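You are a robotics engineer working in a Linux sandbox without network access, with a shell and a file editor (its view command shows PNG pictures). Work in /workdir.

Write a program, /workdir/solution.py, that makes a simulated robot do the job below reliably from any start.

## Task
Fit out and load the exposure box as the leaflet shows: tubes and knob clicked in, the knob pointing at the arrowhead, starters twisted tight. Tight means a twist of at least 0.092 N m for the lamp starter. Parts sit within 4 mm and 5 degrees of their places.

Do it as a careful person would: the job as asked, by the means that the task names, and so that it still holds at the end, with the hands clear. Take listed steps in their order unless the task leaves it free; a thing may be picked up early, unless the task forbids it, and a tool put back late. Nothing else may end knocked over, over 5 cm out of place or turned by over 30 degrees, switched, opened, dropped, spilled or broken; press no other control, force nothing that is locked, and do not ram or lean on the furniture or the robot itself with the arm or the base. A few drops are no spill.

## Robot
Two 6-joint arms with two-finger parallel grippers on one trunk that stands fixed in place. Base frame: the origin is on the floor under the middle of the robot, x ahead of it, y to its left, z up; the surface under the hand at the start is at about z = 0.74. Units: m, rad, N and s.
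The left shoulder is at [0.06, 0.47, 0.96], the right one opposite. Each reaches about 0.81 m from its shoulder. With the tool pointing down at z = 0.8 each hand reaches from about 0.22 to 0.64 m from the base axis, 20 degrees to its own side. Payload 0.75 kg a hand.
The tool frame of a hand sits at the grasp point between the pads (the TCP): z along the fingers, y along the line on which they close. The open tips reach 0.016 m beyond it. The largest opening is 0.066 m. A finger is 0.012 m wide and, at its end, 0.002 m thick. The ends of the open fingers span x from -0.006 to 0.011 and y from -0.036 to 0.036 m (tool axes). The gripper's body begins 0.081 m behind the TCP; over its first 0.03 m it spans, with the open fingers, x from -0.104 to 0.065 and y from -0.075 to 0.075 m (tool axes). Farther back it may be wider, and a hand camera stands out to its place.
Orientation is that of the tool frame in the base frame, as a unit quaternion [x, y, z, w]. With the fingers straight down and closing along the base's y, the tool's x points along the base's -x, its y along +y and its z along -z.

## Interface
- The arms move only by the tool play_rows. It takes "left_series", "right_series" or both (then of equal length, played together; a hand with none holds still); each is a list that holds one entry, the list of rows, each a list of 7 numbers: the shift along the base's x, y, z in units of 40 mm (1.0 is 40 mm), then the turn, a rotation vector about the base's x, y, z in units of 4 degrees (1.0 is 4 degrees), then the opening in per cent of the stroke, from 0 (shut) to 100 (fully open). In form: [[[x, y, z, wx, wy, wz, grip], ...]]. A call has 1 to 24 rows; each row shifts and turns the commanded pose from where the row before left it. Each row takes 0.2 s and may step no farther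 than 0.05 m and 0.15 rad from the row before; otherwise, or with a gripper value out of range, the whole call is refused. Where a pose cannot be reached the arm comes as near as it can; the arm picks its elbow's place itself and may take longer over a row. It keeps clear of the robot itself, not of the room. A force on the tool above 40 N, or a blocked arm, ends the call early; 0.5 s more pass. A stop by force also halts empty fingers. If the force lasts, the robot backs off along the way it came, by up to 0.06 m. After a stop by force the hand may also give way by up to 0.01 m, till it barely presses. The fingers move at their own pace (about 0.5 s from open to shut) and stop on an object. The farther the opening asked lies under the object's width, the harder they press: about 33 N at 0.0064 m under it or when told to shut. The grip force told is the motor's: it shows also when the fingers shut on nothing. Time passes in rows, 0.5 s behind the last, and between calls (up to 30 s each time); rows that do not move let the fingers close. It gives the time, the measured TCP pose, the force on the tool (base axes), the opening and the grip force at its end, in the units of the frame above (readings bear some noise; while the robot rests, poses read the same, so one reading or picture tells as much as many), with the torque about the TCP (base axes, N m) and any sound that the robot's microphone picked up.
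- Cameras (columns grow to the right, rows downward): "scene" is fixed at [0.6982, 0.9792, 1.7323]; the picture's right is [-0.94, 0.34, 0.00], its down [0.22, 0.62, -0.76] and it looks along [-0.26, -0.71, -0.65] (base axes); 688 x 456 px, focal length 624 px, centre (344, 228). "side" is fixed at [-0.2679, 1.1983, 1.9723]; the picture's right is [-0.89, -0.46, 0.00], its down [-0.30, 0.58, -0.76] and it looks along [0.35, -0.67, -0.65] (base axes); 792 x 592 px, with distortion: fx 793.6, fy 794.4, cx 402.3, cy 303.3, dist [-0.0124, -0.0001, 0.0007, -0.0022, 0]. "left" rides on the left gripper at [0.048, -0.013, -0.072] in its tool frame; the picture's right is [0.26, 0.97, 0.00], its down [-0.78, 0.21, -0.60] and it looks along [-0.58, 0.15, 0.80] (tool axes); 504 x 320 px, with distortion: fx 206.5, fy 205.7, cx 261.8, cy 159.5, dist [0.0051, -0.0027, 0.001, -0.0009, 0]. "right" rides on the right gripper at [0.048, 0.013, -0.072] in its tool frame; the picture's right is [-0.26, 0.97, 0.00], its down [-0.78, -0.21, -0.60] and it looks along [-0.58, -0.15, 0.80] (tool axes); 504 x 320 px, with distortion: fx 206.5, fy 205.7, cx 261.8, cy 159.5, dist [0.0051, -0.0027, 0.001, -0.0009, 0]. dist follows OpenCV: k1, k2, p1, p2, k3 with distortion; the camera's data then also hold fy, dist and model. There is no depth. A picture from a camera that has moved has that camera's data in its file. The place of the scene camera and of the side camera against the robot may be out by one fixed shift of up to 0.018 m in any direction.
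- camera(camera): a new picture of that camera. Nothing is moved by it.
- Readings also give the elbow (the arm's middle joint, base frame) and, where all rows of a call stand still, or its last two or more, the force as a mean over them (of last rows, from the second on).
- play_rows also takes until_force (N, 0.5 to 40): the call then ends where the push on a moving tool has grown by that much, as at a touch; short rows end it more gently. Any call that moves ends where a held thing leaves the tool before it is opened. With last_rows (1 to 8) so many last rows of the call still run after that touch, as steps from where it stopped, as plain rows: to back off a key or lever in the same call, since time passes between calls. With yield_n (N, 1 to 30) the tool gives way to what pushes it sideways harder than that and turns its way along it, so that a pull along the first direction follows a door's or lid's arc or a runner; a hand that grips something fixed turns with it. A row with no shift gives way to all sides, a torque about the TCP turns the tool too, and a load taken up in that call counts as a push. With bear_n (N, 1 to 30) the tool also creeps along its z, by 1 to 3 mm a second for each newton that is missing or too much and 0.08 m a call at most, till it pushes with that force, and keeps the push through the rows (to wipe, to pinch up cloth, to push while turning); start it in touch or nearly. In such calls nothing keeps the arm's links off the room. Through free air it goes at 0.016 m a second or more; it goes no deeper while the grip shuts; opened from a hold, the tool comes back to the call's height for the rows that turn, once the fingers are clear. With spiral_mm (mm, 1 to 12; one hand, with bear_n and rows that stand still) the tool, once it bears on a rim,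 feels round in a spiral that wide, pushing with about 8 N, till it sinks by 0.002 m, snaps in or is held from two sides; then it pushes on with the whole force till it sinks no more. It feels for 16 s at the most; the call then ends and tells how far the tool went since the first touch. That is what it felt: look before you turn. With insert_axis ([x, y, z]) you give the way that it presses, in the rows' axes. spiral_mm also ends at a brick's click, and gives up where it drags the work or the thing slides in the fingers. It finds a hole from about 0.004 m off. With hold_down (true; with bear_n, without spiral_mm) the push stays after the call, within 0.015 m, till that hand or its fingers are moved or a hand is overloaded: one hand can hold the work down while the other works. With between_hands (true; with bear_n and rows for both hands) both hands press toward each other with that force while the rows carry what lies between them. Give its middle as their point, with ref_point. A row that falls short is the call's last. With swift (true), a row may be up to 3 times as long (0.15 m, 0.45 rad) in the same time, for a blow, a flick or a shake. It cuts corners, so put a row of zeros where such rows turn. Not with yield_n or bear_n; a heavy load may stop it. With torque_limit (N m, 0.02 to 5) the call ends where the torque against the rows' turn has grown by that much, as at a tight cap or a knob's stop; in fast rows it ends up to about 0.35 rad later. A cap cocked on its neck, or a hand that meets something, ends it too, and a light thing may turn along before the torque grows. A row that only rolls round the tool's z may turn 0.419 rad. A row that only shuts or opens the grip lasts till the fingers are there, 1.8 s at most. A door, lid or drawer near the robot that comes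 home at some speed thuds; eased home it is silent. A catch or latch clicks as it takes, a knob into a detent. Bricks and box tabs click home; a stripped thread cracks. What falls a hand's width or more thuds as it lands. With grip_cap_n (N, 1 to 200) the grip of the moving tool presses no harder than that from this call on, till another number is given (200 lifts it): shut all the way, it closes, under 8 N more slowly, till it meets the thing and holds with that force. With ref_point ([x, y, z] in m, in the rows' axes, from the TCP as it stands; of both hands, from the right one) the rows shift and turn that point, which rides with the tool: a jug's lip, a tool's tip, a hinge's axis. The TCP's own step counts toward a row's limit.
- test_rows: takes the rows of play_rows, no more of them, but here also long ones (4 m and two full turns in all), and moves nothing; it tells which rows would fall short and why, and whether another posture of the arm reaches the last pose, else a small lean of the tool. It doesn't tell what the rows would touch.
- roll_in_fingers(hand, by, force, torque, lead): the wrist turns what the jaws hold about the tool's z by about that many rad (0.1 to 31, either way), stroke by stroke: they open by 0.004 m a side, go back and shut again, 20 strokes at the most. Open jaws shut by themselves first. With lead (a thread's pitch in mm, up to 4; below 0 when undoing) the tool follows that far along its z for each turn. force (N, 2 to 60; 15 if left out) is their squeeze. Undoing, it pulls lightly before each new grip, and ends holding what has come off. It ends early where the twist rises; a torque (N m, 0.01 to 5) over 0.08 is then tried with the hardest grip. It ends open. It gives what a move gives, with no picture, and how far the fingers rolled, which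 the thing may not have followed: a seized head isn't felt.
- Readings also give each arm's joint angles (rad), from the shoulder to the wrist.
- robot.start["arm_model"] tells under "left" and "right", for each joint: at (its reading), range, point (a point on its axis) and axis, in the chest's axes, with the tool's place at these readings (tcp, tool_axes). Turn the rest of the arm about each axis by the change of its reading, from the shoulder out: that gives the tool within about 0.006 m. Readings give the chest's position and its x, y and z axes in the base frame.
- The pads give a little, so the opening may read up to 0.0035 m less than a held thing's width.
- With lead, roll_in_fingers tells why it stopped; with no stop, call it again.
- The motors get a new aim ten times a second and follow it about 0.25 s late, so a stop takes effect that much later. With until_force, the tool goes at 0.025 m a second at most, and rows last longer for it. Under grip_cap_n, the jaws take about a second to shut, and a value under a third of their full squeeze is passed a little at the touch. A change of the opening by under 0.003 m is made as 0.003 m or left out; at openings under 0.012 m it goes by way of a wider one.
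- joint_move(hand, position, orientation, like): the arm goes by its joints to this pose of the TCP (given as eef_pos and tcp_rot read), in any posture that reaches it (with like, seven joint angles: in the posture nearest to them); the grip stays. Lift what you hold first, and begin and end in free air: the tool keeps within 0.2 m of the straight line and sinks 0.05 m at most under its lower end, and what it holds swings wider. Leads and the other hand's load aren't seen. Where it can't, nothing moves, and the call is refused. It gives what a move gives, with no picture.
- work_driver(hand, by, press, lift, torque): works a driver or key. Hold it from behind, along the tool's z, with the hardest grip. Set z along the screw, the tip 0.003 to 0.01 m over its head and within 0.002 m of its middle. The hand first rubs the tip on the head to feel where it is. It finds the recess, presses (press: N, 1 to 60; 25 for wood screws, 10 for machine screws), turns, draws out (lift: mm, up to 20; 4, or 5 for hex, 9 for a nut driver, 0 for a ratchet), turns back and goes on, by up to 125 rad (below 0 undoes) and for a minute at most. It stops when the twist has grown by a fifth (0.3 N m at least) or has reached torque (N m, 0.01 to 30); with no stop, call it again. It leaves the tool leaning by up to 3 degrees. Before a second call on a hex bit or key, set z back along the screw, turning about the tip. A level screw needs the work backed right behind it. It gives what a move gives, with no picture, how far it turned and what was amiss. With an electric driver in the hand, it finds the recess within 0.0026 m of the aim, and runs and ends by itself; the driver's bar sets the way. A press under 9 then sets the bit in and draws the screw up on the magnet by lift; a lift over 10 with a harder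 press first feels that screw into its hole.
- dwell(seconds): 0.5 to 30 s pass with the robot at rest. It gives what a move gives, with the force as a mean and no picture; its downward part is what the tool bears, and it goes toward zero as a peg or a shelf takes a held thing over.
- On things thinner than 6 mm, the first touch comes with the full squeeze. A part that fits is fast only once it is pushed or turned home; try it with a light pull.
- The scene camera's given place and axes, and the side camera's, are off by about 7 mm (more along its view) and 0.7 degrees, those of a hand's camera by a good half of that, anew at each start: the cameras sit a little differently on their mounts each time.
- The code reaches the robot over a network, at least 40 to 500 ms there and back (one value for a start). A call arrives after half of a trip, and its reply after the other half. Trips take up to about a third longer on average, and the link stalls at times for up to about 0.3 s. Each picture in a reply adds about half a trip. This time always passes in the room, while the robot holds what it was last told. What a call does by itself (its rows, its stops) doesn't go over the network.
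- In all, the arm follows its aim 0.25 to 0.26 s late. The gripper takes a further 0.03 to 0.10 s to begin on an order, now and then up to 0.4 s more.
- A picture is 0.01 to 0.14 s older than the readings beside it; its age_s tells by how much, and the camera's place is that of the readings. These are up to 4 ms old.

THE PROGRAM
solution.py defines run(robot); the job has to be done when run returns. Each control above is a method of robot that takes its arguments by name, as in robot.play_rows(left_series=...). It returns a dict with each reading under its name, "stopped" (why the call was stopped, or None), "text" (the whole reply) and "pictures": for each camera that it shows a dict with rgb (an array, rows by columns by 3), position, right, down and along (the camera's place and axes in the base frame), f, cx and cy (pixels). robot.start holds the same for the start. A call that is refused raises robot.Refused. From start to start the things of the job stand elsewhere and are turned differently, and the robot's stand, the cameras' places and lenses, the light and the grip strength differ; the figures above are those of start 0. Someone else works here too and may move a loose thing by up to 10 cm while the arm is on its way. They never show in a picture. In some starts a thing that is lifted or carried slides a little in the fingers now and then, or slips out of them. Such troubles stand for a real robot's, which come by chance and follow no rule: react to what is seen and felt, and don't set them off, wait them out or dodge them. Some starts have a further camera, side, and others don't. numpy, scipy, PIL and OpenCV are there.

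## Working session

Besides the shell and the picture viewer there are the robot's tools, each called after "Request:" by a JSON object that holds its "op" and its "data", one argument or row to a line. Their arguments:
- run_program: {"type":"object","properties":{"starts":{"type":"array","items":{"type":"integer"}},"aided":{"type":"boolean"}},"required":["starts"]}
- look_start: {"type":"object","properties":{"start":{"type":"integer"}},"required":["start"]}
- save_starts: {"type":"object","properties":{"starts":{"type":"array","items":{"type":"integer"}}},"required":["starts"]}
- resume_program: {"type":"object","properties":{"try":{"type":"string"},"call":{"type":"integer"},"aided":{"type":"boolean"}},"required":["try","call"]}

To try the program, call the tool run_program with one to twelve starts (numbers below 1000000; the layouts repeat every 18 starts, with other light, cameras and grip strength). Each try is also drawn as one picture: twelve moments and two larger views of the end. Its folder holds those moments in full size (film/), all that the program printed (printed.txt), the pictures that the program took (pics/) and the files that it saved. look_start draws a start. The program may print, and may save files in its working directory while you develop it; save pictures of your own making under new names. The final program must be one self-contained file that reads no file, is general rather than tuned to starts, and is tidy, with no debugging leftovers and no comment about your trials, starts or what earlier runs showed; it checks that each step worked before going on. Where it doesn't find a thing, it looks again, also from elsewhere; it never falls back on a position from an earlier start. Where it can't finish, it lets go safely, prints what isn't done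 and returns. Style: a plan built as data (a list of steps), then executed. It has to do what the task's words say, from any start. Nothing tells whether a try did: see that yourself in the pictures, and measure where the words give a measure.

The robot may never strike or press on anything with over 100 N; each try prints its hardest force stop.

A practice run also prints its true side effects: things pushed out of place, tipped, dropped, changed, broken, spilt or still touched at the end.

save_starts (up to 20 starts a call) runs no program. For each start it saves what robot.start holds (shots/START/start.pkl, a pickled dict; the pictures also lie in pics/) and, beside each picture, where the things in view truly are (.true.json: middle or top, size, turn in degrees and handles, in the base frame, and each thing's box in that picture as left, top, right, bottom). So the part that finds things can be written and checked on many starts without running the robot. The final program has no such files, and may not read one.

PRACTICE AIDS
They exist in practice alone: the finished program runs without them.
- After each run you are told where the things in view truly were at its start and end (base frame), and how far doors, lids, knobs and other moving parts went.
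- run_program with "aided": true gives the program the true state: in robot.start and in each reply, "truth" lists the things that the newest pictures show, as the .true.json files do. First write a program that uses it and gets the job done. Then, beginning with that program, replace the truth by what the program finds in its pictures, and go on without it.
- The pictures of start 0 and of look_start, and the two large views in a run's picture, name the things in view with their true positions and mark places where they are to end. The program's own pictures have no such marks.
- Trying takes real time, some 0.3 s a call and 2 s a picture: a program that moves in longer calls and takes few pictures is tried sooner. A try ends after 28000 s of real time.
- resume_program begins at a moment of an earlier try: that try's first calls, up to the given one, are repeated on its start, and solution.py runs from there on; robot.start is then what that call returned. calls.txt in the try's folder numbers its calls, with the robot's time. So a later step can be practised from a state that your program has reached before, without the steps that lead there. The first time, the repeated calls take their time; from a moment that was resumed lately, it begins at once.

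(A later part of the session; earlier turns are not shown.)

```bash
cd /workdir && cat src/65_survey* src/70_planning*
```

```text
# ---------------------------------------------------------------------------------------------------------------
# Finding the things, and the arms' own errors
# ---------------------------------------------------------------------------------------------------------------

AHEAD = shift(z=60)
ARM_SPREAD = np.r_[np.array([1, 1.5, 1.5, 3, 3, 3]) * DEG, [5, 5, 8], [0.3 * DEG] * 3]
# Looks as (x, y, distance, heading in degrees): at the table for the left arm, at the box in its own frame.
FIRST_LOOKS = [(430, 0, 430, 0), (430, 0, 430, 180), (600, 0, 430, 180), (600, 150, 430, 180), (430, 250, 430, 90),
               (430, -250, 430, 270), (650, -150, 430, 0), (300, 0, 430, 180)]
BOX_LOOKS = [(0, -20, 280, 180), (0, -90, 190, 250), (0, 60, 200, 180), (-20, -90, 160, 130), (0, 40, 170, 90),
             (0, -60, 200, 20), (20, 40, 170, -40), (0, -90, 170, -90)]
TABLE_LOOKS = [(600, 170, 300, 180), (620, 420, 300, 180), (450, 420, 300, 180), (430, 260, 330, 270),
               (280, 420, 300, 180), (260, 260, 330, 250), (250, 60, 300, 180)]


def calibrate(arms, box):
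    """Solves for the joints' zeros, the shoulders' poses and the box's place from all sightings of the box."""
    tables = [[np.array(column) for column in zip(*arm.sightings)] for arm in arms]
    spread = np.r_[np.tile(ARM_SPREAD, len(arms)), 100, 100, 0.5]

    def unpack(x):
        x = x * spread
        return ([(part[:6], displaced(arm.told_base, part[6:])) for arm, part in zip(arms, x[:-3].reshape(-1, 12))],
                displaced(box.pose, np.r_[x[-3:-1], 0, 0, 0, x[-1]]))

    def residuals(x):
        (errors, box_pose), parts = unpack(x), [x]
        for arm, (zero, base), (joints, cameras, weights) in (row for row in zip(arms, errors, tables) if row[2]):
            misses = to_vector(inverse(base @ forward(joints + zero) @ AHEAD) @ box_pose @ cameras
                               @ inverse(arm.mount) @ AHEAD)
            misses = (weights @ misses[..., None])[..., 0]
            parts.append((misses / (1 + (misses ** 2).sum(1, keepdims=True) / 25) ** 0.25).ravel())
        return np.concatenate(parts)

    errors, box.pose = unpack(least_squares(residuals, np.zeros(len(spread))).x)
    for arm, (zero, base) in zip(arms, errors):
        arm.zero, arm.base = zero, base


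def sight_box(arms, arm, room, view):
    """Fits the box to a picture, if enough of it shows, and learns from that."""
    shape, pose = room.box.shape, room.box.pose
    view.pose = arm.pose(view.joints) @ arm.mount
    if agreement(view, shape, pose)[1] < (0.25 if arm.sightings else 0.5):
        return
    if len(arm.sightings) < 3:
        poses = [displaced(pose, [0, 0, 0, 0, 0, angle * DEG]) for angle in np.linspace(-15, 15, 11)]
        pose = best_match(view, shape, poses, 25 if arm.sightings else 60, 21)[1]
    pose, met = fit(view, shape, pose, (10, 10, 15, 0.08, 0.08, 0.08), reaches=(14, 10, 6, 4, 3, 2.5))
    if met.mean() > 0.26:
        points, _, normals, _, _ = visible_edges(view, shape, pose, ())
        slopes = edge_slopes(view, transform(pose, points), normals, view.pose @ inverse(arm.mount) @ AHEAD)
        doubt = inverse(slopes.T @ slopes / 12 + 1e-4 * np.eye(6)) + np.diag(np.repeat([0.4, 0.15 * DEG], 3) ** 2)
        arm.sightings.append((view.joints, inverse(pose) @ view.pose, np.linalg.cholesky(inverse(doubt)).T))
        calibrate(arms, room.box)


def find_box(view):
    for seed in patches_of(view, 'box'):
        pose, score, seen = search(view, 'box', seed)
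        if score > LOOKS['box'].enough and seen > 0.6:
            return shift(*place(pose)[:2]) @ turn(Z, np.arctan2(pose[Y, X], pose[X, X]))
    return None


def find_leaflet(views, box):
    """The leaflet leans back behind the box; its foot and sides are sought as borders between paper and table."""
    inner = np.array([(0, y, 12) for y in range(-195, 196, 15)]
                     + [(0, y, z) for y in (-198, 198) for z in range(20, 130, 12)], float)
    outer = inner + np.where(inner[:, 2:] == 12, (10, 0, -22), np.sign(inner) * (0, 24, 0))
    best, spans = (0.0, box.pose @ shift(x=280)), np.array([200, 240, 0.6])
    for count in 25, 9, 9:
        x, y, angle = (np.linspace(-span, span, count) for span in spans)
        poses = combine(best[1] @ shift(*np.meshgrid(x, y)), turn(Z, angle[::1 + count // 20]))
        inside, outside = (transform(poses @ turn(Y, 36 * DEG), points) for points in (inner, outer))
        score = sum((sample(view.colour('paper') * view.free, view.project(inside))
                     * sample(view.colour('table') * view.free, view.project(outside))).mean(1) for view in views)
        best, spans = (score.max(), poses[score.argmax()]), spans * 3 / count
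    return best[1] @ turn(Y, 36 * DEG) if best[0] > 0.6 else None


def survey(arms, room):
    """Finds the box and the leaflet from high up, then lets each arm look at the box and over its side."""
    first, views = arms[-1], []
    for arm in arms:
        arm.drive(rows_through([arm.joints, raised(arm, arm.joints, 300), raised(arm, PARKED, 300)], 38))
    for x, y, distance, heading in FIRST_LOOKS:
        if view := look(first, room, (x, y, 0), distance, heading * DEG, floor=285):
            views.append((first, view))
            if not room.all('box') and (pose := find_box(view)) is not None:
                room.things.append(Thing('box', pose, True))
            if room.all('box'):
                sight_box(arms, first, room, view)
        if len(first.sightings) >= 2 and len(views) >= 3:
            if (pose := find_leaflet(reposed(views), room.box)) is not None:
                room.things.append(Thing('leaflet', pose, True))
                break
    if not first.sightings:
        raise Failure('the box was not found')
    for arm in arms[::-1]:
        for number, (x, y, distance, heading) in enumerate(BOX_LOOKS * 2):
            if number >= len(BOX_LOOKS) and len(arm.sightings) >= 6:
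                break
            point = transform(room.box.pose, [(x, y, 30)])[0]
            distance, floor = (distance, 90) if arm.sightings else (300, 170)
            if view := look(arm, room, point, distance, -heading * DEG * arm.outward, 0.4, floor):
                views.append((arm, view))
                sight_box(arms, arm, room, view)
        for x, y, distance, heading in TABLE_LOOKS:
            if view := look(arm, room, (x, y * arm.outward, 0), distance, heading * DEG * arm.outward, floor=120):
                views.append((arm, view))
                sight_box(arms, arm, room, view)
        travel(arm, room, PARKED)
    if (pose := find_leaflet(reposed(views), room.box)) is not None:
        room.things = room.besides(*room.all('leaflet')) + [Thing('leaflet', pose, True)]
    for view in reposed(views)[::-1]:
        room.update(view)
    if room.missing():
        look_for(arms, room, lambda: not room.missing(), room.missing())


def look_for(arms, room, found, kinds, near=None):
    """Looks over the table from more places, first around a point, until the things are found."""
    spots = np.array([(x, y, 0) for x in (290, 450, 610) for y in (-520, -370, -220, -70, 70, 220, 370, 520)], float)
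    if near is None:
        near = np.mean([thing.middle for thing in room.loose()] + [place(room.box.pose)], 0)
    spots = [near * (1, 1, 0)] * 2 + sorted(spots, key=lambda spot: norm(spot - near)) * 2
    for number, spot in enumerate(spots):
        arm = handiest(arms, room, spot)
        if view := look(arm, room, spot, 270, np.pi + (number % 2 + number // 26) * 1.6 * arm.outward, floor=110):
            room.update(view, kinds)
        if found():
            return True
    return False


def follow_box(room, view):
    """Finds how the box has been shifted, if at all, and lets the parts that are fitted in it go along."""
    box, fits = room.box, []
    parts = [thing for thing in room.things if thing.fitted and thing.kind in PARTS]
    for reach in 0, 25, 110:
        poses = [displaced(box.pose, [0, 0, 0, 0, 0, angle]) for angle in np.linspace(-reach, reach, 13) / 200]
        pose = best_match(view, box.shape, poses, reach, 25)[1] if reach else box.pose
        others = [Thing(part.kind, pose @ inverse(box.pose) @ part.pose) for part in parts]
        fits.append(fit(view, box.shape, pose, (10, 10, 1, 0.003, 0.003, 0.08), None, others, (14, 10, 6, 4, 3, 2.5)))
    pose, met = max(fits, key=lambda result: result[1].sum())
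    change = difference(pose, box.pose) * (1, 1, 0, 0, 0, 1)
    shifted = met.mean() > 0.2 and norm(change * (1, 1, 0, 0, 0, 150)) > 1.5
    motion = displaced(box.pose, shifted * change) @ inverse(box.pose)
    for thing in box, *parts:
        thing.pose = motion @ thing.pose
    return motion


def take_stock(arms, room, kind, goal):
    """Looks again at the box, where a part that was lost may have fallen into its place, and where it was last."""
    if view := look(handiest(arms, room, room.box.middle), room, room.box.middle, 300, floor=110):
        fallen = Thing(kind, follow_box(room, view) @ goal)
        if kind in room.missing():
            room.things.append(fallen)
        room.update(view, [kind], fallen)
    if (spot := room.lost.get(kind)) is not None:
        if view := look(handiest(arms, room, spot), room, spot, 230, floor=110):
            room.update(view, [kind])


def reposed(views):
    """The pictures, with their cameras' poses by what is now known of the arms."""
    for arm, view in views:
        view.pose = arm.pose(view.joints) @ arm.mount
    return [view for _, view in views]
# ---------------------------------------------------------------------------------------------------------------
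# Choosing grasps, and places to set a thing down where one grasp can't take it all the way
# ---------------------------------------------------------------------------------------------------------------

PAD_MIDDLE = 3.0
TILTS = (0, -12, 12, -24, 24, -34, 34)
STEEPEST = 36 * DEG
REGRASP_COST = 1.6


@dataclass(eq=False)
class Grasp:
    """The tool's pose in a thing's frame, and the gap on and around the thing. A makeshift only serves to move it."""
    pose: np.ndarray
    width: float
    opening: float
    cost: float
    makeshift: bool


def grasps(frames, depth, width, opening, cost=0.0, makeshift=False, tilts=TILTS):
    """Grasps down the frames' z that close along their y, with the origin that far beyond the TCP."""
    leans = DOWN @ turn(Y, np.array(tilts) * DEG) @ shift(-PAD_MIDDLE, 0, -depth)
    return [Grasp(pose, width, opening, cost, makeshift) for pose in combine(frames, leans)]


def by_the_bars(x, y, z, width, ways):
    """Grasps on the bars of a frame, best on the middle of a long one."""
    def bar(places, heading, cost, makeshift):
        frames = combine(combine(ways, np.array([shift(*spot, z) for spot in places])), turn(Z, circle(2) + heading))
        return grasps(frames, 10, width, width + 15, cost, makeshift)
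    return (bar([(x, 0)], np.pi / 2, 0, False) + bar([(0, y)], 0, 1.5, True)
            + bar([(x, -y / 3), (x, y / 3)], np.pi / 2, 2.5, True))


ACROSS, BAND = inverse(LYING), shift(z=10)
GRASPS = {
    'tube': (grasps(ACROSS, 11, 16, 28) + grasps(ACROSS, 12.5, 16, 23, 1.0, True)
             + grasps(shift(z=[-27, 27]) @ ACROSS, 12.5, 16, 23, 2.0, True)),
    'starter': (grasps(BAND, 11, 21, 34) + grasps(BAND, 11, 21, 34, 0, True, (-45, 45, -56, 56, -135, 135))
                + grasps(shift(z=[-5, 5]) @ ACROSS, 10, 21, 32, 0.1, True) + grasps(ACROSS, 12.5, 21, 27, 1.5, True)
                + grasps(turn(X, np.pi / 2) @ HALF_TURNS, 10, 36, 46, 1.0, True, [0])
                + grasps(turn(X, np.pi) @ BAND, 11, 21, 34, 0, True)),
    'knob': (grasps(shift(z=11) @ HALF_TURNS, 11, 30, 44)
             + grasps(shift(z=11) @ turn(Z, np.delete(circle(24), [0, 12])), 11, 30, 42, 0.15)),
    'glass': by_the_bars(73, 99, 12.5, 10, HALF_TURNS),
    'screen': by_the_bars(54.5, 80.5, 23, 18, NO_TURN),
    'pad': grasps(shift(z=38) @ HALF_TURNS, 5, 14, 32) + grasps(shift(z=38) @ turn(Z, circle(4)[1::2]), 7, 49, 62, 0.7),
    'weight': grasps(shift(z=11), 9, 44, 60) + grasps(shift(z=14), 11, 44, 53, 1.0, True),
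}
# The turns that leave a thing looking the same, and how many of its ways to rest are passed over for each one tried.
TWINS = {'tube': combine(turn(Z, circle(36)), turn(X, circle(2))), 'starter': turn(Z, circle(24)), 'knob': NO_TURN,
         'glass': NO_TURN, 'screen': HALF_TURNS, 'pad': HALF_TURNS, 'weight': turn(Z, circle(24))}
REST_STEPS = {'tube': 4, 'starter': 2, 'knob': 6, 'glass': 10, 'screen': 3, 'pad': 3, 'weight': 1}


def grasp_costs(arm, room, thing, poses, grasp, opening):
    """For each pose of the thing: how awkward the grasp is there, and the best pose of the tool."""
    tools = poses[:, None] @ TWINS[thing.kind] @ grasp.pose
    tilt = angle_between(tools[..., :3, Z], -UP)
    costs = np.where(tilt < 58 * DEG, (tilt / 0.6) ** 2, np.inf)
    joints = arm.solve(lifted(tools[np.isfinite(costs)], 25))
    margin = joint_margin(joints)
    costs[np.isfinite(costs)] += np.where(margin > 0, np.exp(-margin / 0.12), np.inf) + 0.04 * np.abs(joints[:, 5])
    costs += np.exp(arm.overload(tools, thing.kind, place(poses)[:, None]) / 14)
    for miss in room.misses:
        costs += 1.5 * (norm((tools - miss)[..., :3, :] * (25, 25, 25, 1)).max(-1) < 10)
    if len(poses) > 1:
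        np.put_along_axis(costs, costs.argsort(1)[:, 6:], np.inf, 1)
    usable = np.isfinite(costs)
    if usable.any():
        centres, radii = hand_spheres(opening)
        spheres = transform(tools[usable], centres)
        radii = radii + 8 * (radii > 0)
        low, free = (spheres[..., Z] - radii).min(1), room.clearance(spheres, radii, [thing], table=False)
        costs[usable] += np.where((free > 0) & (low > -1.5), 2 * np.exp(-np.abs(free) / 2.5) + np.maximum(0.5 - low, 0),
                                  np.inf)
    return costs.min(1), tools[np.arange(len(poses)), costs.argmin(1)]


def resting_places(arms, room, thing, goal):
    """Poses on bare table: some that both arms reach, and some on the way to the goal."""
    spots = GRID[::2, ::3][room.open_table()[::2, ::3]]
    spans = np.array([norm(spots[:, :2] - place(arm.base)[:2]) for arm in arms])
    detour = norm(spots - thing.middle) + 0.5 * norm(spots - place(goal)) + 3 * np.abs(spans.min(0) - 420)
    outline = thing.shape.points[::len(thing.shape.points) // 60]
    places = []
    for ranking, rest in product((spans.max(0), detour), LOOKS[thing.kind].rests[::REST_STEPS[thing.kind]]):
        poses = shift(*spots[ranking.argsort()[:700]].T) @ rest
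        poses = poses[room.on_open_table(transform(poses, 0.9 * outline)).all(-1)]
        poses = poses[room.clearance(transform(poses, outline), 0, [thing], table=False) > 12] if len(poses) else poses
        for _ in range(10 if thing.kind in ('starter', 'weight') and rest[Z, Z] > 0.9 else 3):
            places += list(poses[:1])
            poses = poses[norm(place(poses) - place(poses[:1])) > 35]
    return np.array(places).reshape(-1, 4, 4)


@dataclass
class Leg:
    """One arm takes the thing at a pose of its tool and leaves it at the end pose."""
    arm: Arm
    grasp: Grasp
    tool: np.ndarray
    end: np.ndarray
    last: bool


def next_leg(arms, room, thing, goal):
    """The first leg of the cheapest way to the goal."""
    holds = list(product(arms, GRASPS[thing.kind]))

    def options(poses, useful, spare=None):
        costs, tools = np.full((len(poses), len(holds)), np.inf), np.zeros((len(poses), len(holds), 4, 4))
        for index in np.flatnonzero(useful):
            arm, grasp = holds[index]
            costs[:, index], tools[:, index] = grasp_costs(arm, room, thing, poses, grasp,
                                                           grasp.width + spare if spare else grasp.opening)
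        return costs, tools

    extra = np.array([grasp.cost for _, grasp in holds])
    take, takes = options(thing.pose[None], extra >= 0)
    leave, leaves = options(goal[None], [not grasp.makeshift for _, grasp in holds], 6)
    onward = np.where(angle_between(leaves[..., :3, Z], -UP) < STEEPEST, leave + extra, np.inf)
    if (take + onward).min() > REGRASP_COST and len(places := resting_places(arms, room, thing, goal)):
        relay, relays = options(places, np.isfinite(take[0]) | (extra < 0.5))
        remaining = (relay + onward).min(1)
        remaining = np.minimum(remaining, (relay + extra + (relay + remaining[:, None]).min(0)).min(1) + REGRASP_COST)
        onward = np.vstack([onward, relay + extra + remaining[:, None] + REGRASP_COST])
        leaves = np.vstack([leaves, relays])
    total = take + onward
    if not np.isfinite(total.min()):
        return None
    where, which = np.unravel_index(total.argmin(), total.shape)
    arm, grasp = holds[which]
    return Leg(arm, grasp, takes[0, which], leaves[where, which] @ inverse(grasp.pose), where == 0)
```

```bash
cd /workdir && cat src/80_handling* src/85_fitting* src/88* src/90*
```

```text
# ---------------------------------------------------------------------------------------------------------------
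# Taking, carrying and leaving things
# ---------------------------------------------------------------------------------------------------------------

HOVER = 50.0
BETWEEN_PADS = shift(PAD_MIDDLE, 0, 9)


def carried(arm):
    """The held thing as it stands in the room."""
    return Thing(arm.held.kind, arm.pose() @ arm.held.pose)


def fit_between_pads(view, thing, pads):
    """The pose of a held thing, which may have slid or swung between the pads."""
    shape = LANDMARKS.get(thing.kind, thing.shape)
    if thing.kind == 'glass' and (pose := by_the_print(view, thing.pose, [Y, Z])) is not None:
        return fit(view, shape, pose, (1.5, 0.3, 2, 0.025, 0.02, 0.005), pads, (), (4, 3, 2.5))[0]
    lever = norm(thing.middle - place(pads)) + thing.shape.radius
    swings = pads @ turn(Y, np.array([-2, -1, 1, 2]) * min(5 / lever, 0.12)) @ inverse(pads)
    starts = np.vstack([shift(z=[0, -3, -6, -9]), shift(*np.outer(pads[:3, X], [-5, 5])), swings]) @ thing.pose
    fits = [fit(view, shape, pose, (2.5, 0.3, 1, 0.008, 2 / lever, 0.01), pads, (), (10, 6, 4, 3, 2.5))
            for pose in starts]
    merits = np.array([(met - 0.15).sum() * max(0.1, 0.5 + agreement(view, shape, pose)[0][0]) for pose, met in fits])
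    pose = fits[merits.argmax() if merits.max() > 1.3 * merits[0] + 3 else 0][0]
    return pose @ turn(Z, line_angle(view, pose)) if thing.kind == 'knob' else pose


def look_in_hand(arm):
    """Takes a picture and finds in it how the thing lies between the fingers."""
    if not has_hold(arm):
        raise Setback(f'the {arm.held.kind} is not between the fingers')
    view = arm.view()
    arm.held.pose = inverse(arm.pose()) @ fit_between_pads(view, carried(arm), arm.pose() @ BETWEEN_PADS)
    return view


def resists_pull(arm):
    """Tries with a light pull whether what the fingers grip is fast, and gives way again if it is."""
    start = arm.pose()
    arm.glide(lifted(start, 9), 5, touching=True)
    fast = arm.pose()[Z, 3] < start[Z, 3] + 3.5
    if fast:
        arm.glide(start, touching=True)
    return fast


def let_go(arm, room, spare):
    """Opens the fingers and draws them up; gives the thing."""
    thing = carried(arm)
    arm.grip(arm.grasp.width + spare)
    arm.held = None
    room.things.append(thing)
    arm.glide(lifted(arm.pose(), HOVER))
    return thing


def lift_out(arm, room):
    """Lifts the held thing, unless it is fast in the box. On the table, what is heavy and far is drawn in too."""
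    thing, tool = carried(arm), arm.pose()
    if not room.over_the_box(thing.middle):
        inward = unit((place(arm.base) - place(tool)) * (1, 1, 0))
        tool = shift(*inward * max(arm.overload(tool, thing.kind, thing.middle) + 15, 0)) @ tool
    elif thing.kind in ('tube', 'starter', 'knob') and resists_pull(arm):
        raise Setback(f'the {let_go(arm, room, 7).kind} is stuck')
    arm.glide(lifted(tool, 25))


def close_on(arm, room, thing, tool):
    """Comes down around the thing, grips it and lifts it."""
    room.misses.append(tool)
    arm.glide(lifted(tool, 24))
    arm.settle(lifted(tool, 24), tolerance=1.3)
    if arm.glide(tool, 8, touching=True)['stopped'] or arm.pose()[Z, 3] > tool[Z, 3] + 5:
        raise Setback(f'the fingers met something at the {thing.kind}')
    arm.grip(0)
    room.things.remove(thing)
    if not has_hold(arm):
        raise Setback(f'the fingers did not shut on the {thing.kind}')
    miss = to_vector(inverse(arm.pose()) @ tool) * (1, 0, 1, 0, 1, 0)
    arm.held, arm.clicked = Thing(thing.kind, from_vector(miss) @ inverse(arm.grasp.pose)), False
    room.misses.pop()
    arm.source = tool @ inverse(arm.grasp.pose)
    lift_out(arm, room)


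def set_down(arm, room, pose):
    """Leaves the held thing at this pose, on a level."""
    travel(arm, room, arm.solve(lifted(pose @ inverse(arm.held.pose), 30)))
    look_in_hand(arm)
    tool = pose @ inverse(arm.held.pose)
    arm.glide(lifted(tool, 8))
    arm.glide(lifted(tool, -2), 4, touching=True)
    arm.relax()
    thing = let_go(arm, room, arm.grasp.opening - arm.grasp.width)
    thing.pose = shift(*(place(thing.pose) - place(pose))[:2]) @ pose
    room.lost[thing.kind] = thing.middle
    return thing


def put_aside(arms, arm, room):
    """Sets the held thing down where it was taken or, if that was in the box, on the table if there is room."""
    thing, pose = carried(arm), arm.source
    if room.over_the_box(place(pose)) and len(places := resting_places(arms, room, thing, pose)):
        costs, tools = grasp_costs(arm, room, thing, places, arm.grasp, arm.grasp.opening)
        if np.isfinite(costs.min()):
            pose = tools[costs.argmin()] @ inverse(arm.grasp.pose)
    set_down(arm, room, pose)


def choose(arms, room, kind, goal, begun):
    """A loose thing of the kind and its next leg: the one that is under way, else the nearest that can be taken."""
    if not room.loose(kind) and not look_for(arms, room, lambda: room.loose(kind), [kind], room.lost.get(kind)):
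        raise Failure(f'no {kind} was found')
    for thing in sorted(room.loose(kind), key=lambda thing: norm(thing.middle - begun)):
        room.lost[kind] = thing.middle
        if leg := next_leg(arms, room, thing, goal):
            return thing, leg
    raise Setback(f'no grasp takes a {kind} to its place')


def fetch(arms, room, kind, goal):
    """Ends with a thing of the kind in a hand that can take it to the goal; gives that arm and the goal as gripped."""
    begun = place(goal)
    for _ in range(10):
        thing, leg = choose(arms, room, kind, goal, begun)
        arm, planned, begun = leg.arm, thing.pose, thing.middle
        make_way(arms, room, arm)
        arm.grasp, arm.opening = leg.grasp, leg.grasp.opening
        travel(arm, room, arm.solve(lifted(leg.tool, HOVER)))
        room.update(arm.view(), [kind], thing)
        tool = thing.pose @ inverse(planned) @ leg.tool
        change = difference(tool, leg.tool)
        if thing not in room.things or norm(change[:3]) > 8 or norm(change[3:]) > 0.15:
            continue
        close_on(arm, room, thing, tool)
        if leg.last:
            return arm, leg.end
        begun = set_down(arm, room, leg.end).middle
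    raise Setback(f'the {kind} could not be brought')
# ---------------------------------------------------------------------------------------------------------------
# Putting the parts in their places
# ---------------------------------------------------------------------------------------------------------------

TIGHT_READING = 0.16
RUB_REACH, RUB_PUSH = 2.0, 2.0
# Offsets from the aim at which a part is tried, one after the other, till it slips into its guide.
FEELING = [(radius * np.cos(2.4 * k), radius * np.sin(2.4 * k)) for k, radius in enumerate(np.linspace(0, 2.2, 18))]


@dataclass
class Step:
    """A part goes to a pose in the frame of its base.

    It meets its guide at the entry height above that pose and slides down to the rest height; finish does the rest.
    """
    name: str
    kind: str
    base: str
    pose: np.ndarray
    entry: float
    rest: float
    finish: object

    @property
    def fastened(self):
        return self.finish in (click_in, twist_tight)


def base_of(room, step):
    return next(thing for thing in room.all(step.base) if thing.fitted)


def goal_of(room, step):
    return base_of(room, step).pose @ step.pose


def as_seen(view, room, arm, base):
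    """How the picture has the base moved from where it is known: that is what is left of the arm's errors."""
    others = room.besides(base) + ([carried(arm)] if arm.held else [])
    spread = (2, 2, 1.5, 0.005, 0.005, 0.008 if base is room.box else 0.02)
    return fit(view, base.shape, base.pose, spread, view.pose, others, (7, 4, 3, 2.5))[0] @ inverse(base.pose)


def above(arm, goal):
    return carried(arm).pose[Z, 3] - goal[Z, 3]


def sinks_in(arm, step, aim, tool):
    """Lowers the held part by stages for as long as it follows; tells whether it got well into its guide."""
    halfway = (step.entry + step.rest) / 2
    for height in np.unique(np.maximum(step.entry - np.array([5, 12, np.inf]), step.rest - 1.5))[::-1]:
        arm.glide(lifted(tool, height), 4, touching=True)
        if above(arm, aim) > max(height + 2.5, halfway):
            arm.glide(arm.pose(), push=-9 * UP)
        if above(arm, aim) > height + 2.5:
            break
    return above(arm, aim) < halfway


def lower_into(arm, room, step, goal):
    """Brings the held part down into its guide, feeling around for it; gives the goal as the arm has it."""
    lowest = shift(z=arm.held.shape.corners[0, Z]) if step.kind != 'tube' else shift()
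    travel(arm, room, arm.solve(lifted(goal @ inverse(arm.held.pose), step.entry + 22)))
    for x, y in FEELING:
        arm.glide(lifted(goal @ inverse(arm.held.pose), step.entry + 6))
        aim = as_seen(look_in_hand(arm), room, arm, base_of(room, step)) @ goal
        tool = shift(x, y) @ aim @ inverse(arm.held.pose)
        centres, radii = hand_spheres(arm.gap)
        if joint_margin(arm.solve(tool)) < -0.1 or room.clearance(transform(tool, centres), radii) < -3:
            raise Setback(f'the hand cannot take the {step.kind} to its place as it lies in the fingers')
        arm.settle(lifted(tool, step.entry + 5), place(arm.held.pose @ lowest))
        if step.finish is rub_in or sinks_in(arm, step, aim, tool):
            return aim
    raise Setback(f'the {step.kind} did not go into its place')


def lay_in(arm, room, aim):
    """Lets go of a part that its guide holds in place."""
    arm.relax()
    return let_go(arm, room, 8), True


def centre_in(arm, room, aim):
    """Eases a part that has play in its seat off the bottom, centres it and lets go."""
    arm.glide(lifted(arm.pose(), 2), touching=True)
    arm.settle(lifted(aim, above(arm, aim)) @ inverse(arm.held.pose), place(arm.held.pose), 0.7)
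    return let_go(arm, room, 8), True


def rub_in(arm, room, aim):
    """Lowers a part into a seat too shallow to be felt and moves it around, so that it drops off the rim."""
    tool = lifted(aim, -1) @ inverse(arm.held.pose)
    arm.glide(tool, 4, touching=True)
    for way in np.array([(1, 1, 0), (-1, -1, 0), (1, -1, 0), (-1, 1, 0)]) @ aim[:3, :3].T:
        arm.glide(shift(*RUB_REACH * way) @ tool, 2, push=RUB_PUSH * way)
    arm.glide(tool, 2, touching=True)
    return lay_in(arm, room, aim)


def push_till_click(arm, tool):
    for force in 14, 21, 26, 30:
        halfway = shift(*(place(arm.pose()) - place(tool))[:2] / 2) @ tool
        if arm.clicked or arm.glide(halfway, 3, push=-force * UP)['stopped']:
            break
    arm.relax()


def click_in(arm, room, aim):
    """Pushes the part home while it is held, and with the fingertips if it slides in them."""
    push_till_click(arm, aim @ inverse(arm.held.pose))
    thing = let_go(arm, room, 7)
    if not arm.clicked:
        tips = np.array([PAD_MIDDLE, 0, 16])
        top = place(aim) * (1, 1, 0) + UP * transform(aim, thing.shape.points)[:, Z].max()
        tool = shift(*top - place(arm.pose() @ shift(*tips))) @ arm.pose()
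        arm.grip(7 if thing.kind == 'tube' else 12)
        arm.settle(lifted(tool, 10), tips)
        arm.glide(lifted(tool, 2), 4, touching=True)
        push_till_click(arm, tool)
        arm.glide(lifted(arm.pose(), HOVER))
    return thing, arm.clicked


def twisting_stroke(arm, room, thing):
    """The longest run of tool poses, 4 degrees apart, that turn a starter clockwise with a fairly upright tool."""
    tools = thing.pose @ turn(Z, -circle(90)) @ np.array([[grasp.pose] for grasp in GRASPS['starter'][:len(TILTS)]])
    joints = arm.solve(tools)
    centres, radii = hand_spheres(30)
    usable = (joint_margin(joints) > 0.02) & (room.clearance(transform(tools, centres), radii, [thing]) > 1)
    usable &= np.abs(joints - np.roll(joints, -1, 1)).max(-1) < 0.3
    runs = np.cumprod([np.roll(usable, -k, 1) for k in range(36)], 0).sum(0)
    merit = runs - 0.45 * np.abs(TILTS)[:, None] - 0.5 * norm(joints - arm.joints) - 100 * (runs < 4)
    tilt, first = np.unravel_index(merit.argmax(), merit.shape)
    return np.roll(tools[tilt], -first, 0)[:runs[tilt, first] + 1]


def twist_tight(arm, room, aim):
    """Turns the starter, stroke by stroke, well beyond its quarter turn, till the fingers slip on it at its stop.

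    The stop shows in the twist at the wrist or, failing that, in that the starter resists a pull.
    """
    arm.relax()
    thing = let_go(arm, room, 12)
    thing.pose, degrees, signs = aim, 0, 0
    stroke = twisting_stroke(arm, room, thing)
    while degrees < 260 and signs < 2 and len(stroke) > 3:
        travel(arm, room, arm.solve(lifted(stroke[0], 30)))
        tools = as_seen(arm.view(), room, arm, room.box) @ stroke
        arm.settle(lifted(tools[0], 22), place(BETWEEN_PADS), 1.0)
        arm.glide(tools[0], 8, touching=True)
        arm.grip(0)
        if not has_hold(arm):
            raise Setback('the starter is not in its socket')
        tools = tools[1:]
        while len(tools) and signs < 2:
            part, tools = np.split(tools, [max(3, (124 - degrees) // 4)])
            arm.drive(arm.solve(part[::-2][::-1]), push=-5 * UP)
            degrees += 4 * len(part)
            twist = abs(arm.torque @ arm.pose()[:3, Z])
            signs += degrees >= 124 and (twist > TIGHT_READING or degrees > 200 and resists_pull(arm))
        arm.grip(33)
        arm.glide(lifted(arm.pose(), 30))
    arm.glide(lifted(arm.pose(), 20))
    return thing, signs >= 2


def misfit(arm, room, step, thing, goal):
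    """Looks at a part that was let go; gives the shift and turn by which it is off its place."""
    view = (not step.fastened and look(arm, room, thing.middle, 210)) or arm.view()
    moved, others = as_seen(view, room, arm, base_of(room, step)), room.besides(thing)
    results = [scored_fit(view, thing.kind, pose, (3, 3, 2, 0.02, 0.02, 0.08), None, others, (9, 6, 4, 3, 2.5))
               for pose in (moved @ goal, thing.pose)]
    pose, score, _ = max(results, key=lambda result: result[1])
    if score < 0.5 * LOOKS[thing.kind].enough:
        raise Setback(f'the {thing.kind} does not show in its place')
    thing.pose = inverse(moved) @ pose
    return difference(thing.pose, goal)


def over_the_well(room, pose):
    """The pose, at its own height, centred on the box's well and squared with it."""
    well = room.box.pose @ shift(y=WELL_Y)
    offset = to_vector(inverse(well) @ pose)
    return well @ shift(z=offset[Z]) @ turn(Z, np.pi * np.rint(offset[5] / np.pi))


def carry_out(arms, room, step, leeway):
    """Fetches a part, puts it in and checks it. The leeway, from 0 to 1, eases the check toward the task's limits."""
    arm, goal = fetch(arms, room, step.kind, goal_of(room, step))
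    drift = lower_into(arm, room, step, goal) @ inverse(goal)
    if step.finish is centre_in:
        goal = over_the_well(room, goal)
    thing, done = step.finish(arm, room, drift @ goal)
    room.lost[step.kind] = thing.middle
    error = misfit(arm, room, step, thing, goal)
    if not done:
        raise Setback(f'the {step.kind} is not fast')
    if step.fastened:
        limits = np.array([6, 6, 15 * DEG, 4.5 * DEG if step.kind == 'knob' else np.inf])
    else:
        limits = np.array([max(2.2 + 1.5 * leeway, 3 * (step.kind == 'glass')), 4, 3.5 * DEG, (2.5 + 2 * leeway) * DEG])
    if (np.abs([norm(error[:2]), error[2], norm(error[3:5]), error[5]]) > limits).any():
        raise Setback(f'the {step.kind} is {norm(error[:3]):.1f} mm and {norm(error[3:]) / DEG:.1f} degrees off')
    thing.pose, thing.fitted = goal if step.fastened else displaced(goal, error * (1, 1, 0, 0, 0, 1)), True


def clear_hands(arms, room):
    """Leaves the hands empty and clear; what is still held goes back to the table."""
    for arm in arms:
        if arm.held and has_hold(arm):
            lift_out(arm, room)
            put_aside(arms, arm, room)
        elif not is_parked(arm):
            if arm.held:
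                room.lost[arm.held.kind], arm.held = carried(arm).middle, None
            arm.grip(max(arm.gap + 10, 30))
            arm.glide(lifted(arm.pose(), 40))
# ---------------------------------------------------------------------------------------------------------------
# The plan, in the leaflet's order
# ---------------------------------------------------------------------------------------------------------------

ATTEMPTS = 7
PLAN = [
    *(Step(f'tube {number}', 'tube', 'box', shift(x, WELL_Y, 22) @ turn(Z, np.pi / 2) @ LYING, 17, 1.5, click_in)
      for number, x in enumerate(CLIP_XS[::-1], 1)),
    *(Step(f'starter {number}', 'starter', 'box', shift(x, SOCKET_Y, 40.5), 12, 0.5, twist_tight)
      for number, x in enumerate(SOCKET_XS[::-1], 1)),
    Step('knob', 'knob', 'box', shift(*SHAFT, 34.8), 10, 1.5, click_in),
    Step('glass', 'glass', 'box', shift(0, WELL_Y, LEDGE_Z), 5.5, 0, rub_in),
    Step('screen', 'screen', 'box', shift(0, WELL_Y, LEDGE_Z + PANE_Z), 13, 0, centre_in),
    Step('pad', 'pad', 'screen', shift(z=2), 26, 0, centre_in),
    *(Step(f'weight {number}', 'weight', 'pad', shift(0, y, 21), 29, 0, lay_in)
      for number, y in enumerate((PIN_Y, -PIN_Y), 1)),
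]
def persist(arms, room, step):
    """Carries out a step, starting over after each setback."""
    for attempt in range(ATTEMPTS):
        try:
            if attempt:
                clear_hands(arms, room)
                take_stock(arms, room, step.kind, goal_of(room, step))
            return carry_out(arms, room, step, min(attempt / 4, 1))
        except Setback as setback:
            print(f'{step.name}, attempt {attempt + 1}: {setback}')
    raise Failure(f'gave up on {step.name}')


def run(robot):
    arms, room, waiting = [Arm(robot, 'left'), Arm(robot, 'right')], Room(), list(PLAN)
    try:
        survey(arms, room)
        while waiting:
            persist(arms, room, waiting[0])
            print(f'{waiting.pop(0).name}: done')
    except (Failure, robot.Refused) as trouble:
        print(f'Stopped: {trouble}. Not done: {", ".join(step.name for step in waiting)}.')
    try:
        clear_hands(arms, room)
        make_way(arms, room)
    except (Failure, robot.Refused) as trouble:
        print(f'The arms are not parked: {trouble}.')
```

```bash
cd /workdir && ls runs | tail -12 && cat runs/024_start64/printed.txt | head -30 && python dev/tr.py 024_start64 | head -40; cat dev/all.py dev/tools.py
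```

```text
022_start47
023_start36
023_start42
023_start53
023_start54
023_start8
024_start55
024_start58
024_start59
024_start63
024_start64
024_start68
[207] tube 3, attempt 1: the tube is not fast
time 1006.5 cpu 52 calls 512

1 t=4 cpu=0 survey: [74] leg ('right', 0, 16, 0, array([ 479., -249.,    9.]), array([260.,  50.,   9.]), False) 
75 t=196 cpu=29 tube 1: [87] leg ('left', 0, 16, 0, array([261.,  56.,   9.]), array([479., 102.,  22.]), True) [90] leg ('right', 0, 16, 20, array([ 637., -232.,   11.]), array([260.,  50.,   9.]), False) [105] leg ('left', 0, 16, 0, array([259.,  50.,   9.]), array([479., 102.,  22.]), True) [125] misfit 0.5 -1.2 -1.3 | -0.3 0.0 -0.2 [125] leg ('right', 0, 16, 20, array([ 673., -224.,   11.]), array([260.,  50.,   9.]), False) 
126 t=304 cpu=34 tube 2: [143] leg ('left', 0, 16, 0, array([261.,  52.,   9.]), array([437., 102.,  22.]), True) [169] misfit 0.0 0.1 0.4 | 0.1 -0.1 0.1 
170 t=384 cpu=35 tube 3: [173] leg ('left', 0, 16, 0, array([260., 146.,   9.]), array([395., 101.,  22.]), True) [176] leg ('left', 0, 16, 0, array([253., 151.,   9.]), array([395., 101.,  22.]), True) [205] STOP stopped in row 3 (left hand): the held t [207] misfit 0.8 -3.1 7.3 | -0.4 -0.7 -1.1 [207] SETBACK the tube is not fast [211] box 437.7 52.6 [213] leg ('left', 0, 16, 10, array([397., 106.,  29.]), array([395., 101.,  22.]), True) [234] misfit 0.1 -0.4 -0.2 | 0.1 0.0 0.1 [234] leg ('right', 1, 21, 12, array([ 533., -194.,   17.]), array([493., -40.,  40.]), True) 
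235 t=499 cpu=39 starter 1: [265] misfit 0.2 -0.1 -1.1 | -0.2 0.1 0.1 [265] leg ('right', 0, 21, 0, array([ 410., -176.,   17.]), array([448., -40.,  40.]), True) 
266 t=556 cpu=40 starter 2: [299] misfit -0.2 -0.1 -1.7 | 0.3 0.1 -0.0 [299] leg ('right', 9, 21, 34, array([ 388., -321.,   11.]), array([ 420., -265.,   18.]), False) 
300 t=615 cpu=44 starter 3: [313] leg ('right', 0, 21, 0, array([ 423., -264.,   18.]), array([403., -41.,  40.]), True) [357] misfit 0.1 0.1 -1.2 | -0.2 0.4 0.0 [357] leg ('right', 0, 30, 0, array([ 278., -343.,   -0.]), array([381., -82.,  35.]), True) 
358 t=719 cpu=46 knob: [382] misfit 0.5 -0.3 -1.2 | -0.3 -0.2 1.2 [382] leg ('left', 14, 10, 1, array([559., 469.,   0.]), array([437., 102.,  46.]), True) 
383 t=758 cpu=47 glass: [406] misfit -0.0 -0.9 2.1 | 0.6 -1.0 0.2 [406] leg ('left', 0, 18, 0, array([335., 391.,  -0.]), array([437., 102.,  51.]), True) 
407 t=805 cpu=48 screen: [426] misfit 1.2 -1.7 -1.3 | -0.3 -0.0 0.2 [426] leg ('right', 2, 14, 12, array([ 300., -227.,   -0.]), array([270.,  95.,   0.]), False) 
427 t=847 cpu=49 pad: [442] leg ('left', 0, 14, 0, array([269.,  99.,   0.]), array([438., 100.,  52.]), True) [467] misfit -1.1 0.2 1.2 | -0.8 -0.0 -0.3 [467] leg ('left', 0, 44, 0, array([288., -19.,  -0.]), array([437., 142.,  73.]), True) 
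468 t=927 cpu=51 weight 1: [487] misfit -0.2 -1.2 1.3 | 0.0 0.0 0.0 [487] leg ('right', 4, 44, 24, array([ 327., -408.,    1.]), array([438.,  59.,  75.]), True) 
488 t=964 cpu=52 weight 2: [508] misfit 0.8 0.3 1.3 | 0.8 -0.7 0.1 
# whole program, logged
# development only
import pickle as _pk, time as _time, sys as _sys, traceback as _tb
np.set_printoptions(precision=0, suppress=True, linewidth=200, legacy="1.25")
def _callers():
    f, out = _sys._getframe(2), []
    while f:
        if f.f_code.co_name not in ('g', 'call', '<lambda>', '<module>'): out.append(f.f_code.co_name)
        if f.f_code.co_name == 'run': break
        f = f.f_back
    return out[::-1]
class Rec:
    def __init__(s, robot):
        s._r = robot; s.start = robot.start; s.Refused = robot.Refused; s.step = 'survey'; s.room = None
        s.log = [('start', {}, s._strip(robot.start), {})]; s.time = 0; s.first = 0; Rec.me = s
    def _strip(s, r):
        r = dict(r)
        if r.get('pictures'): r['pictures'] = {c: {k: v for k, v in p.items() if k != 'rgb'} for c, p in r['pictures'].items()}
        return r
    def __getattr__(s, name):
        f = getattr(s._r, name)
        def call(**kw):
            r = f(**kw); s.log.append((name, kw, s._strip(r), dict(step=s.step, stack=_callers(), cpu=_time.process_time()))); s.time = r.get('time_s', s.time); return r
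        return call
    def tag(s, **kw): s.log[-1][3].update(kw)
    def note(s, *a): s.log[-1][3].setdefault('notes', []).append(' '.join(map(str, a)))
    def save(s): _pk.dump(s.log, open('log.pkl', 'wb'))
def _wrap(cls, name, after):
    f = getattr(cls, name)
    def g(s, *a, **k):
        r = f(s, *a, **k); after(s, r, *a, **k); return r
    setattr(cls, name, g)
def _after(name, after):
    f = globals()[name]
    def g(*a, **k):
        r = f(*a, **k); after(r, *a, **k); return r
    globals()[name] = g
def _things(room): return room and [(t.kind, t.pose, t.fitted) for t in room.things]
_wrap(Arm, 'view', lambda s, v: s.robot.tag(side=s.side, joints=s.joints, gap=s.gap, pose=v.pose, mount=s.mount, zero=s.zero, base=s.base, cast=v.cast, held=s.held and (s.held.kind, s.held.pose), things=_things(s.robot.room)))
_wrap(Arm, 'command', lambda s, r, aims, **k: s.robot.tag(side=s.side, joints=s.joints, aim=s.aim, aims=np.array(aims), pose=s.pose(), held=s.held and (s.held.kind, s.held.pose)))
_wrap(Arm, 'drive', lambda s, r, path, push=NO_PUSH, **k: s.robot.tag(path=np.array(path), push=push, goal=s.pose(path[-1])))
_wrap(Room, '__init__', lambda s, r: setattr(Rec.me, 'room', s))
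_wrap(Room, 'update', lambda s, r, *a, **k: Rec.me.tag(things_after=_things(s)))
_wrap(Setback, '__init__', lambda s, r, text: Rec.me.note('SETBACK', text))
_after('look_in_hand', lambda v, arm: Rec.me.tag(held_after=arm.held.pose))
_after('as_seen', lambda M, view, room, arm, base: Rec.me.tag(as_seen=M))
_after('misfit', lambda r, *a: (Rec.me.note('misfit', *np.round(r[:3], 1), '|', *np.round(r[3:] / DEG, 1)), Rec.me.tag(misfit=r, goal=a[4], thing=(a[3].kind, a[3].pose))))
_after('follow_box', lambda r, room, view: (Rec.me.note('box', *np.round(place(room.box.pose)[:2], 1)), Rec.me.tag(box=room.box.pose)))
_after('next_leg', lambda l, arms, room, thing, *a: Rec.me.note('leg', l and (l.arm.side, GRASPS[thing.kind].index(l.grasp), l.grasp.width, round(angle_between(l.tool[:3, Z], -UP) / DEG), place(thing.pose), place(l.end), l.last)))
def true_pose(t):
    c = np.array(t['centre']) * 1000 - [0, 0, 740]; a = t['yaw'] * DEG; n = t['name']
    kind = next(k for k in ('box', 'leaflet', 'rest', 'tube', 'starter', 'knob', 'glass', 'screen', 'pad', 'weight', '') if k in n)
    if kind == 'tube' or kind == 'starter' and 60 < t['tilt'] < 120: return kind, shift(*c) @ turn(Z, a) @ LYING
    if kind == 'starter': return kind, shift(*c) @ turn(Y, t['tilt'] * DEG)
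    if kind == 'leaflet': return kind, shift(c[0], c[1], 0) @ turn(Z, a + 90 * DEG) @ shift(x=-96.5) @ turn(Y, 36 * DEG)
    return kind, shift(c[0], c[1], c[2] - 500 * t['size'][2]) @ turn(Z, a + 90 * DEG)
def extra(r):
    return [l for l in r['text'].split('\n') if l and not l.startswith(('left_', 'right_', 'time_s', 'chest', 'left joints', 'right joints'))]
def checkpoint(robot, name, arms, room):
    n = len(robot.log) - 1 + robot.first
    _pk.dump((n, [{k: (v.__dict__ if isinstance(v, (Thing, Grasp)) else v) for k, v in a.__dict__.items() if k != 'robot'} for a in arms], {k: ([t.__dict__ for t in v] if k == 'things' else v) for k, v in room.__dict__.items()}), open(f'ck_{n}_{name.replace(" ", "")}.pkl', 'wb'))
    return n
def restore(robot, path):
    robot.first, As, R = _pk.load(open(path, 'rb')); arms = []
    for d in As:
        a = Arm.__new__(Arm); a.__dict__.update(d); a.robot = robot; a.held = a.held and Thing(**a.held); a.grasp = a.grasp and Grasp(**a.grasp); arms.append(a)
    room = Room(); room.__dict__.update(R); room.things = [Thing(**t) for t in room.things]
    return arms, room
_persist, _run = persist, run
def persist(arms, room, step):
    Rec.me.step = step.name; checkpoint(Rec.me, step.name, arms, room); Rec.me.tag(box=room.box.pose); Rec.me.save()
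    return _persist(arms, room, step)
_print = print
def print(*a):
    if not str(a[0]).endswith(': done'): _print(f'[{len(Rec.me.log) - 1}]', *a)
def run(robot):
    robot = Rec(robot)
    try: globals().get('main', _run)(robot)
    finally: robot.save(); _print('time', robot.time, 'cpu', round(_time.process_time()), 'calls', len(robot.log))
```

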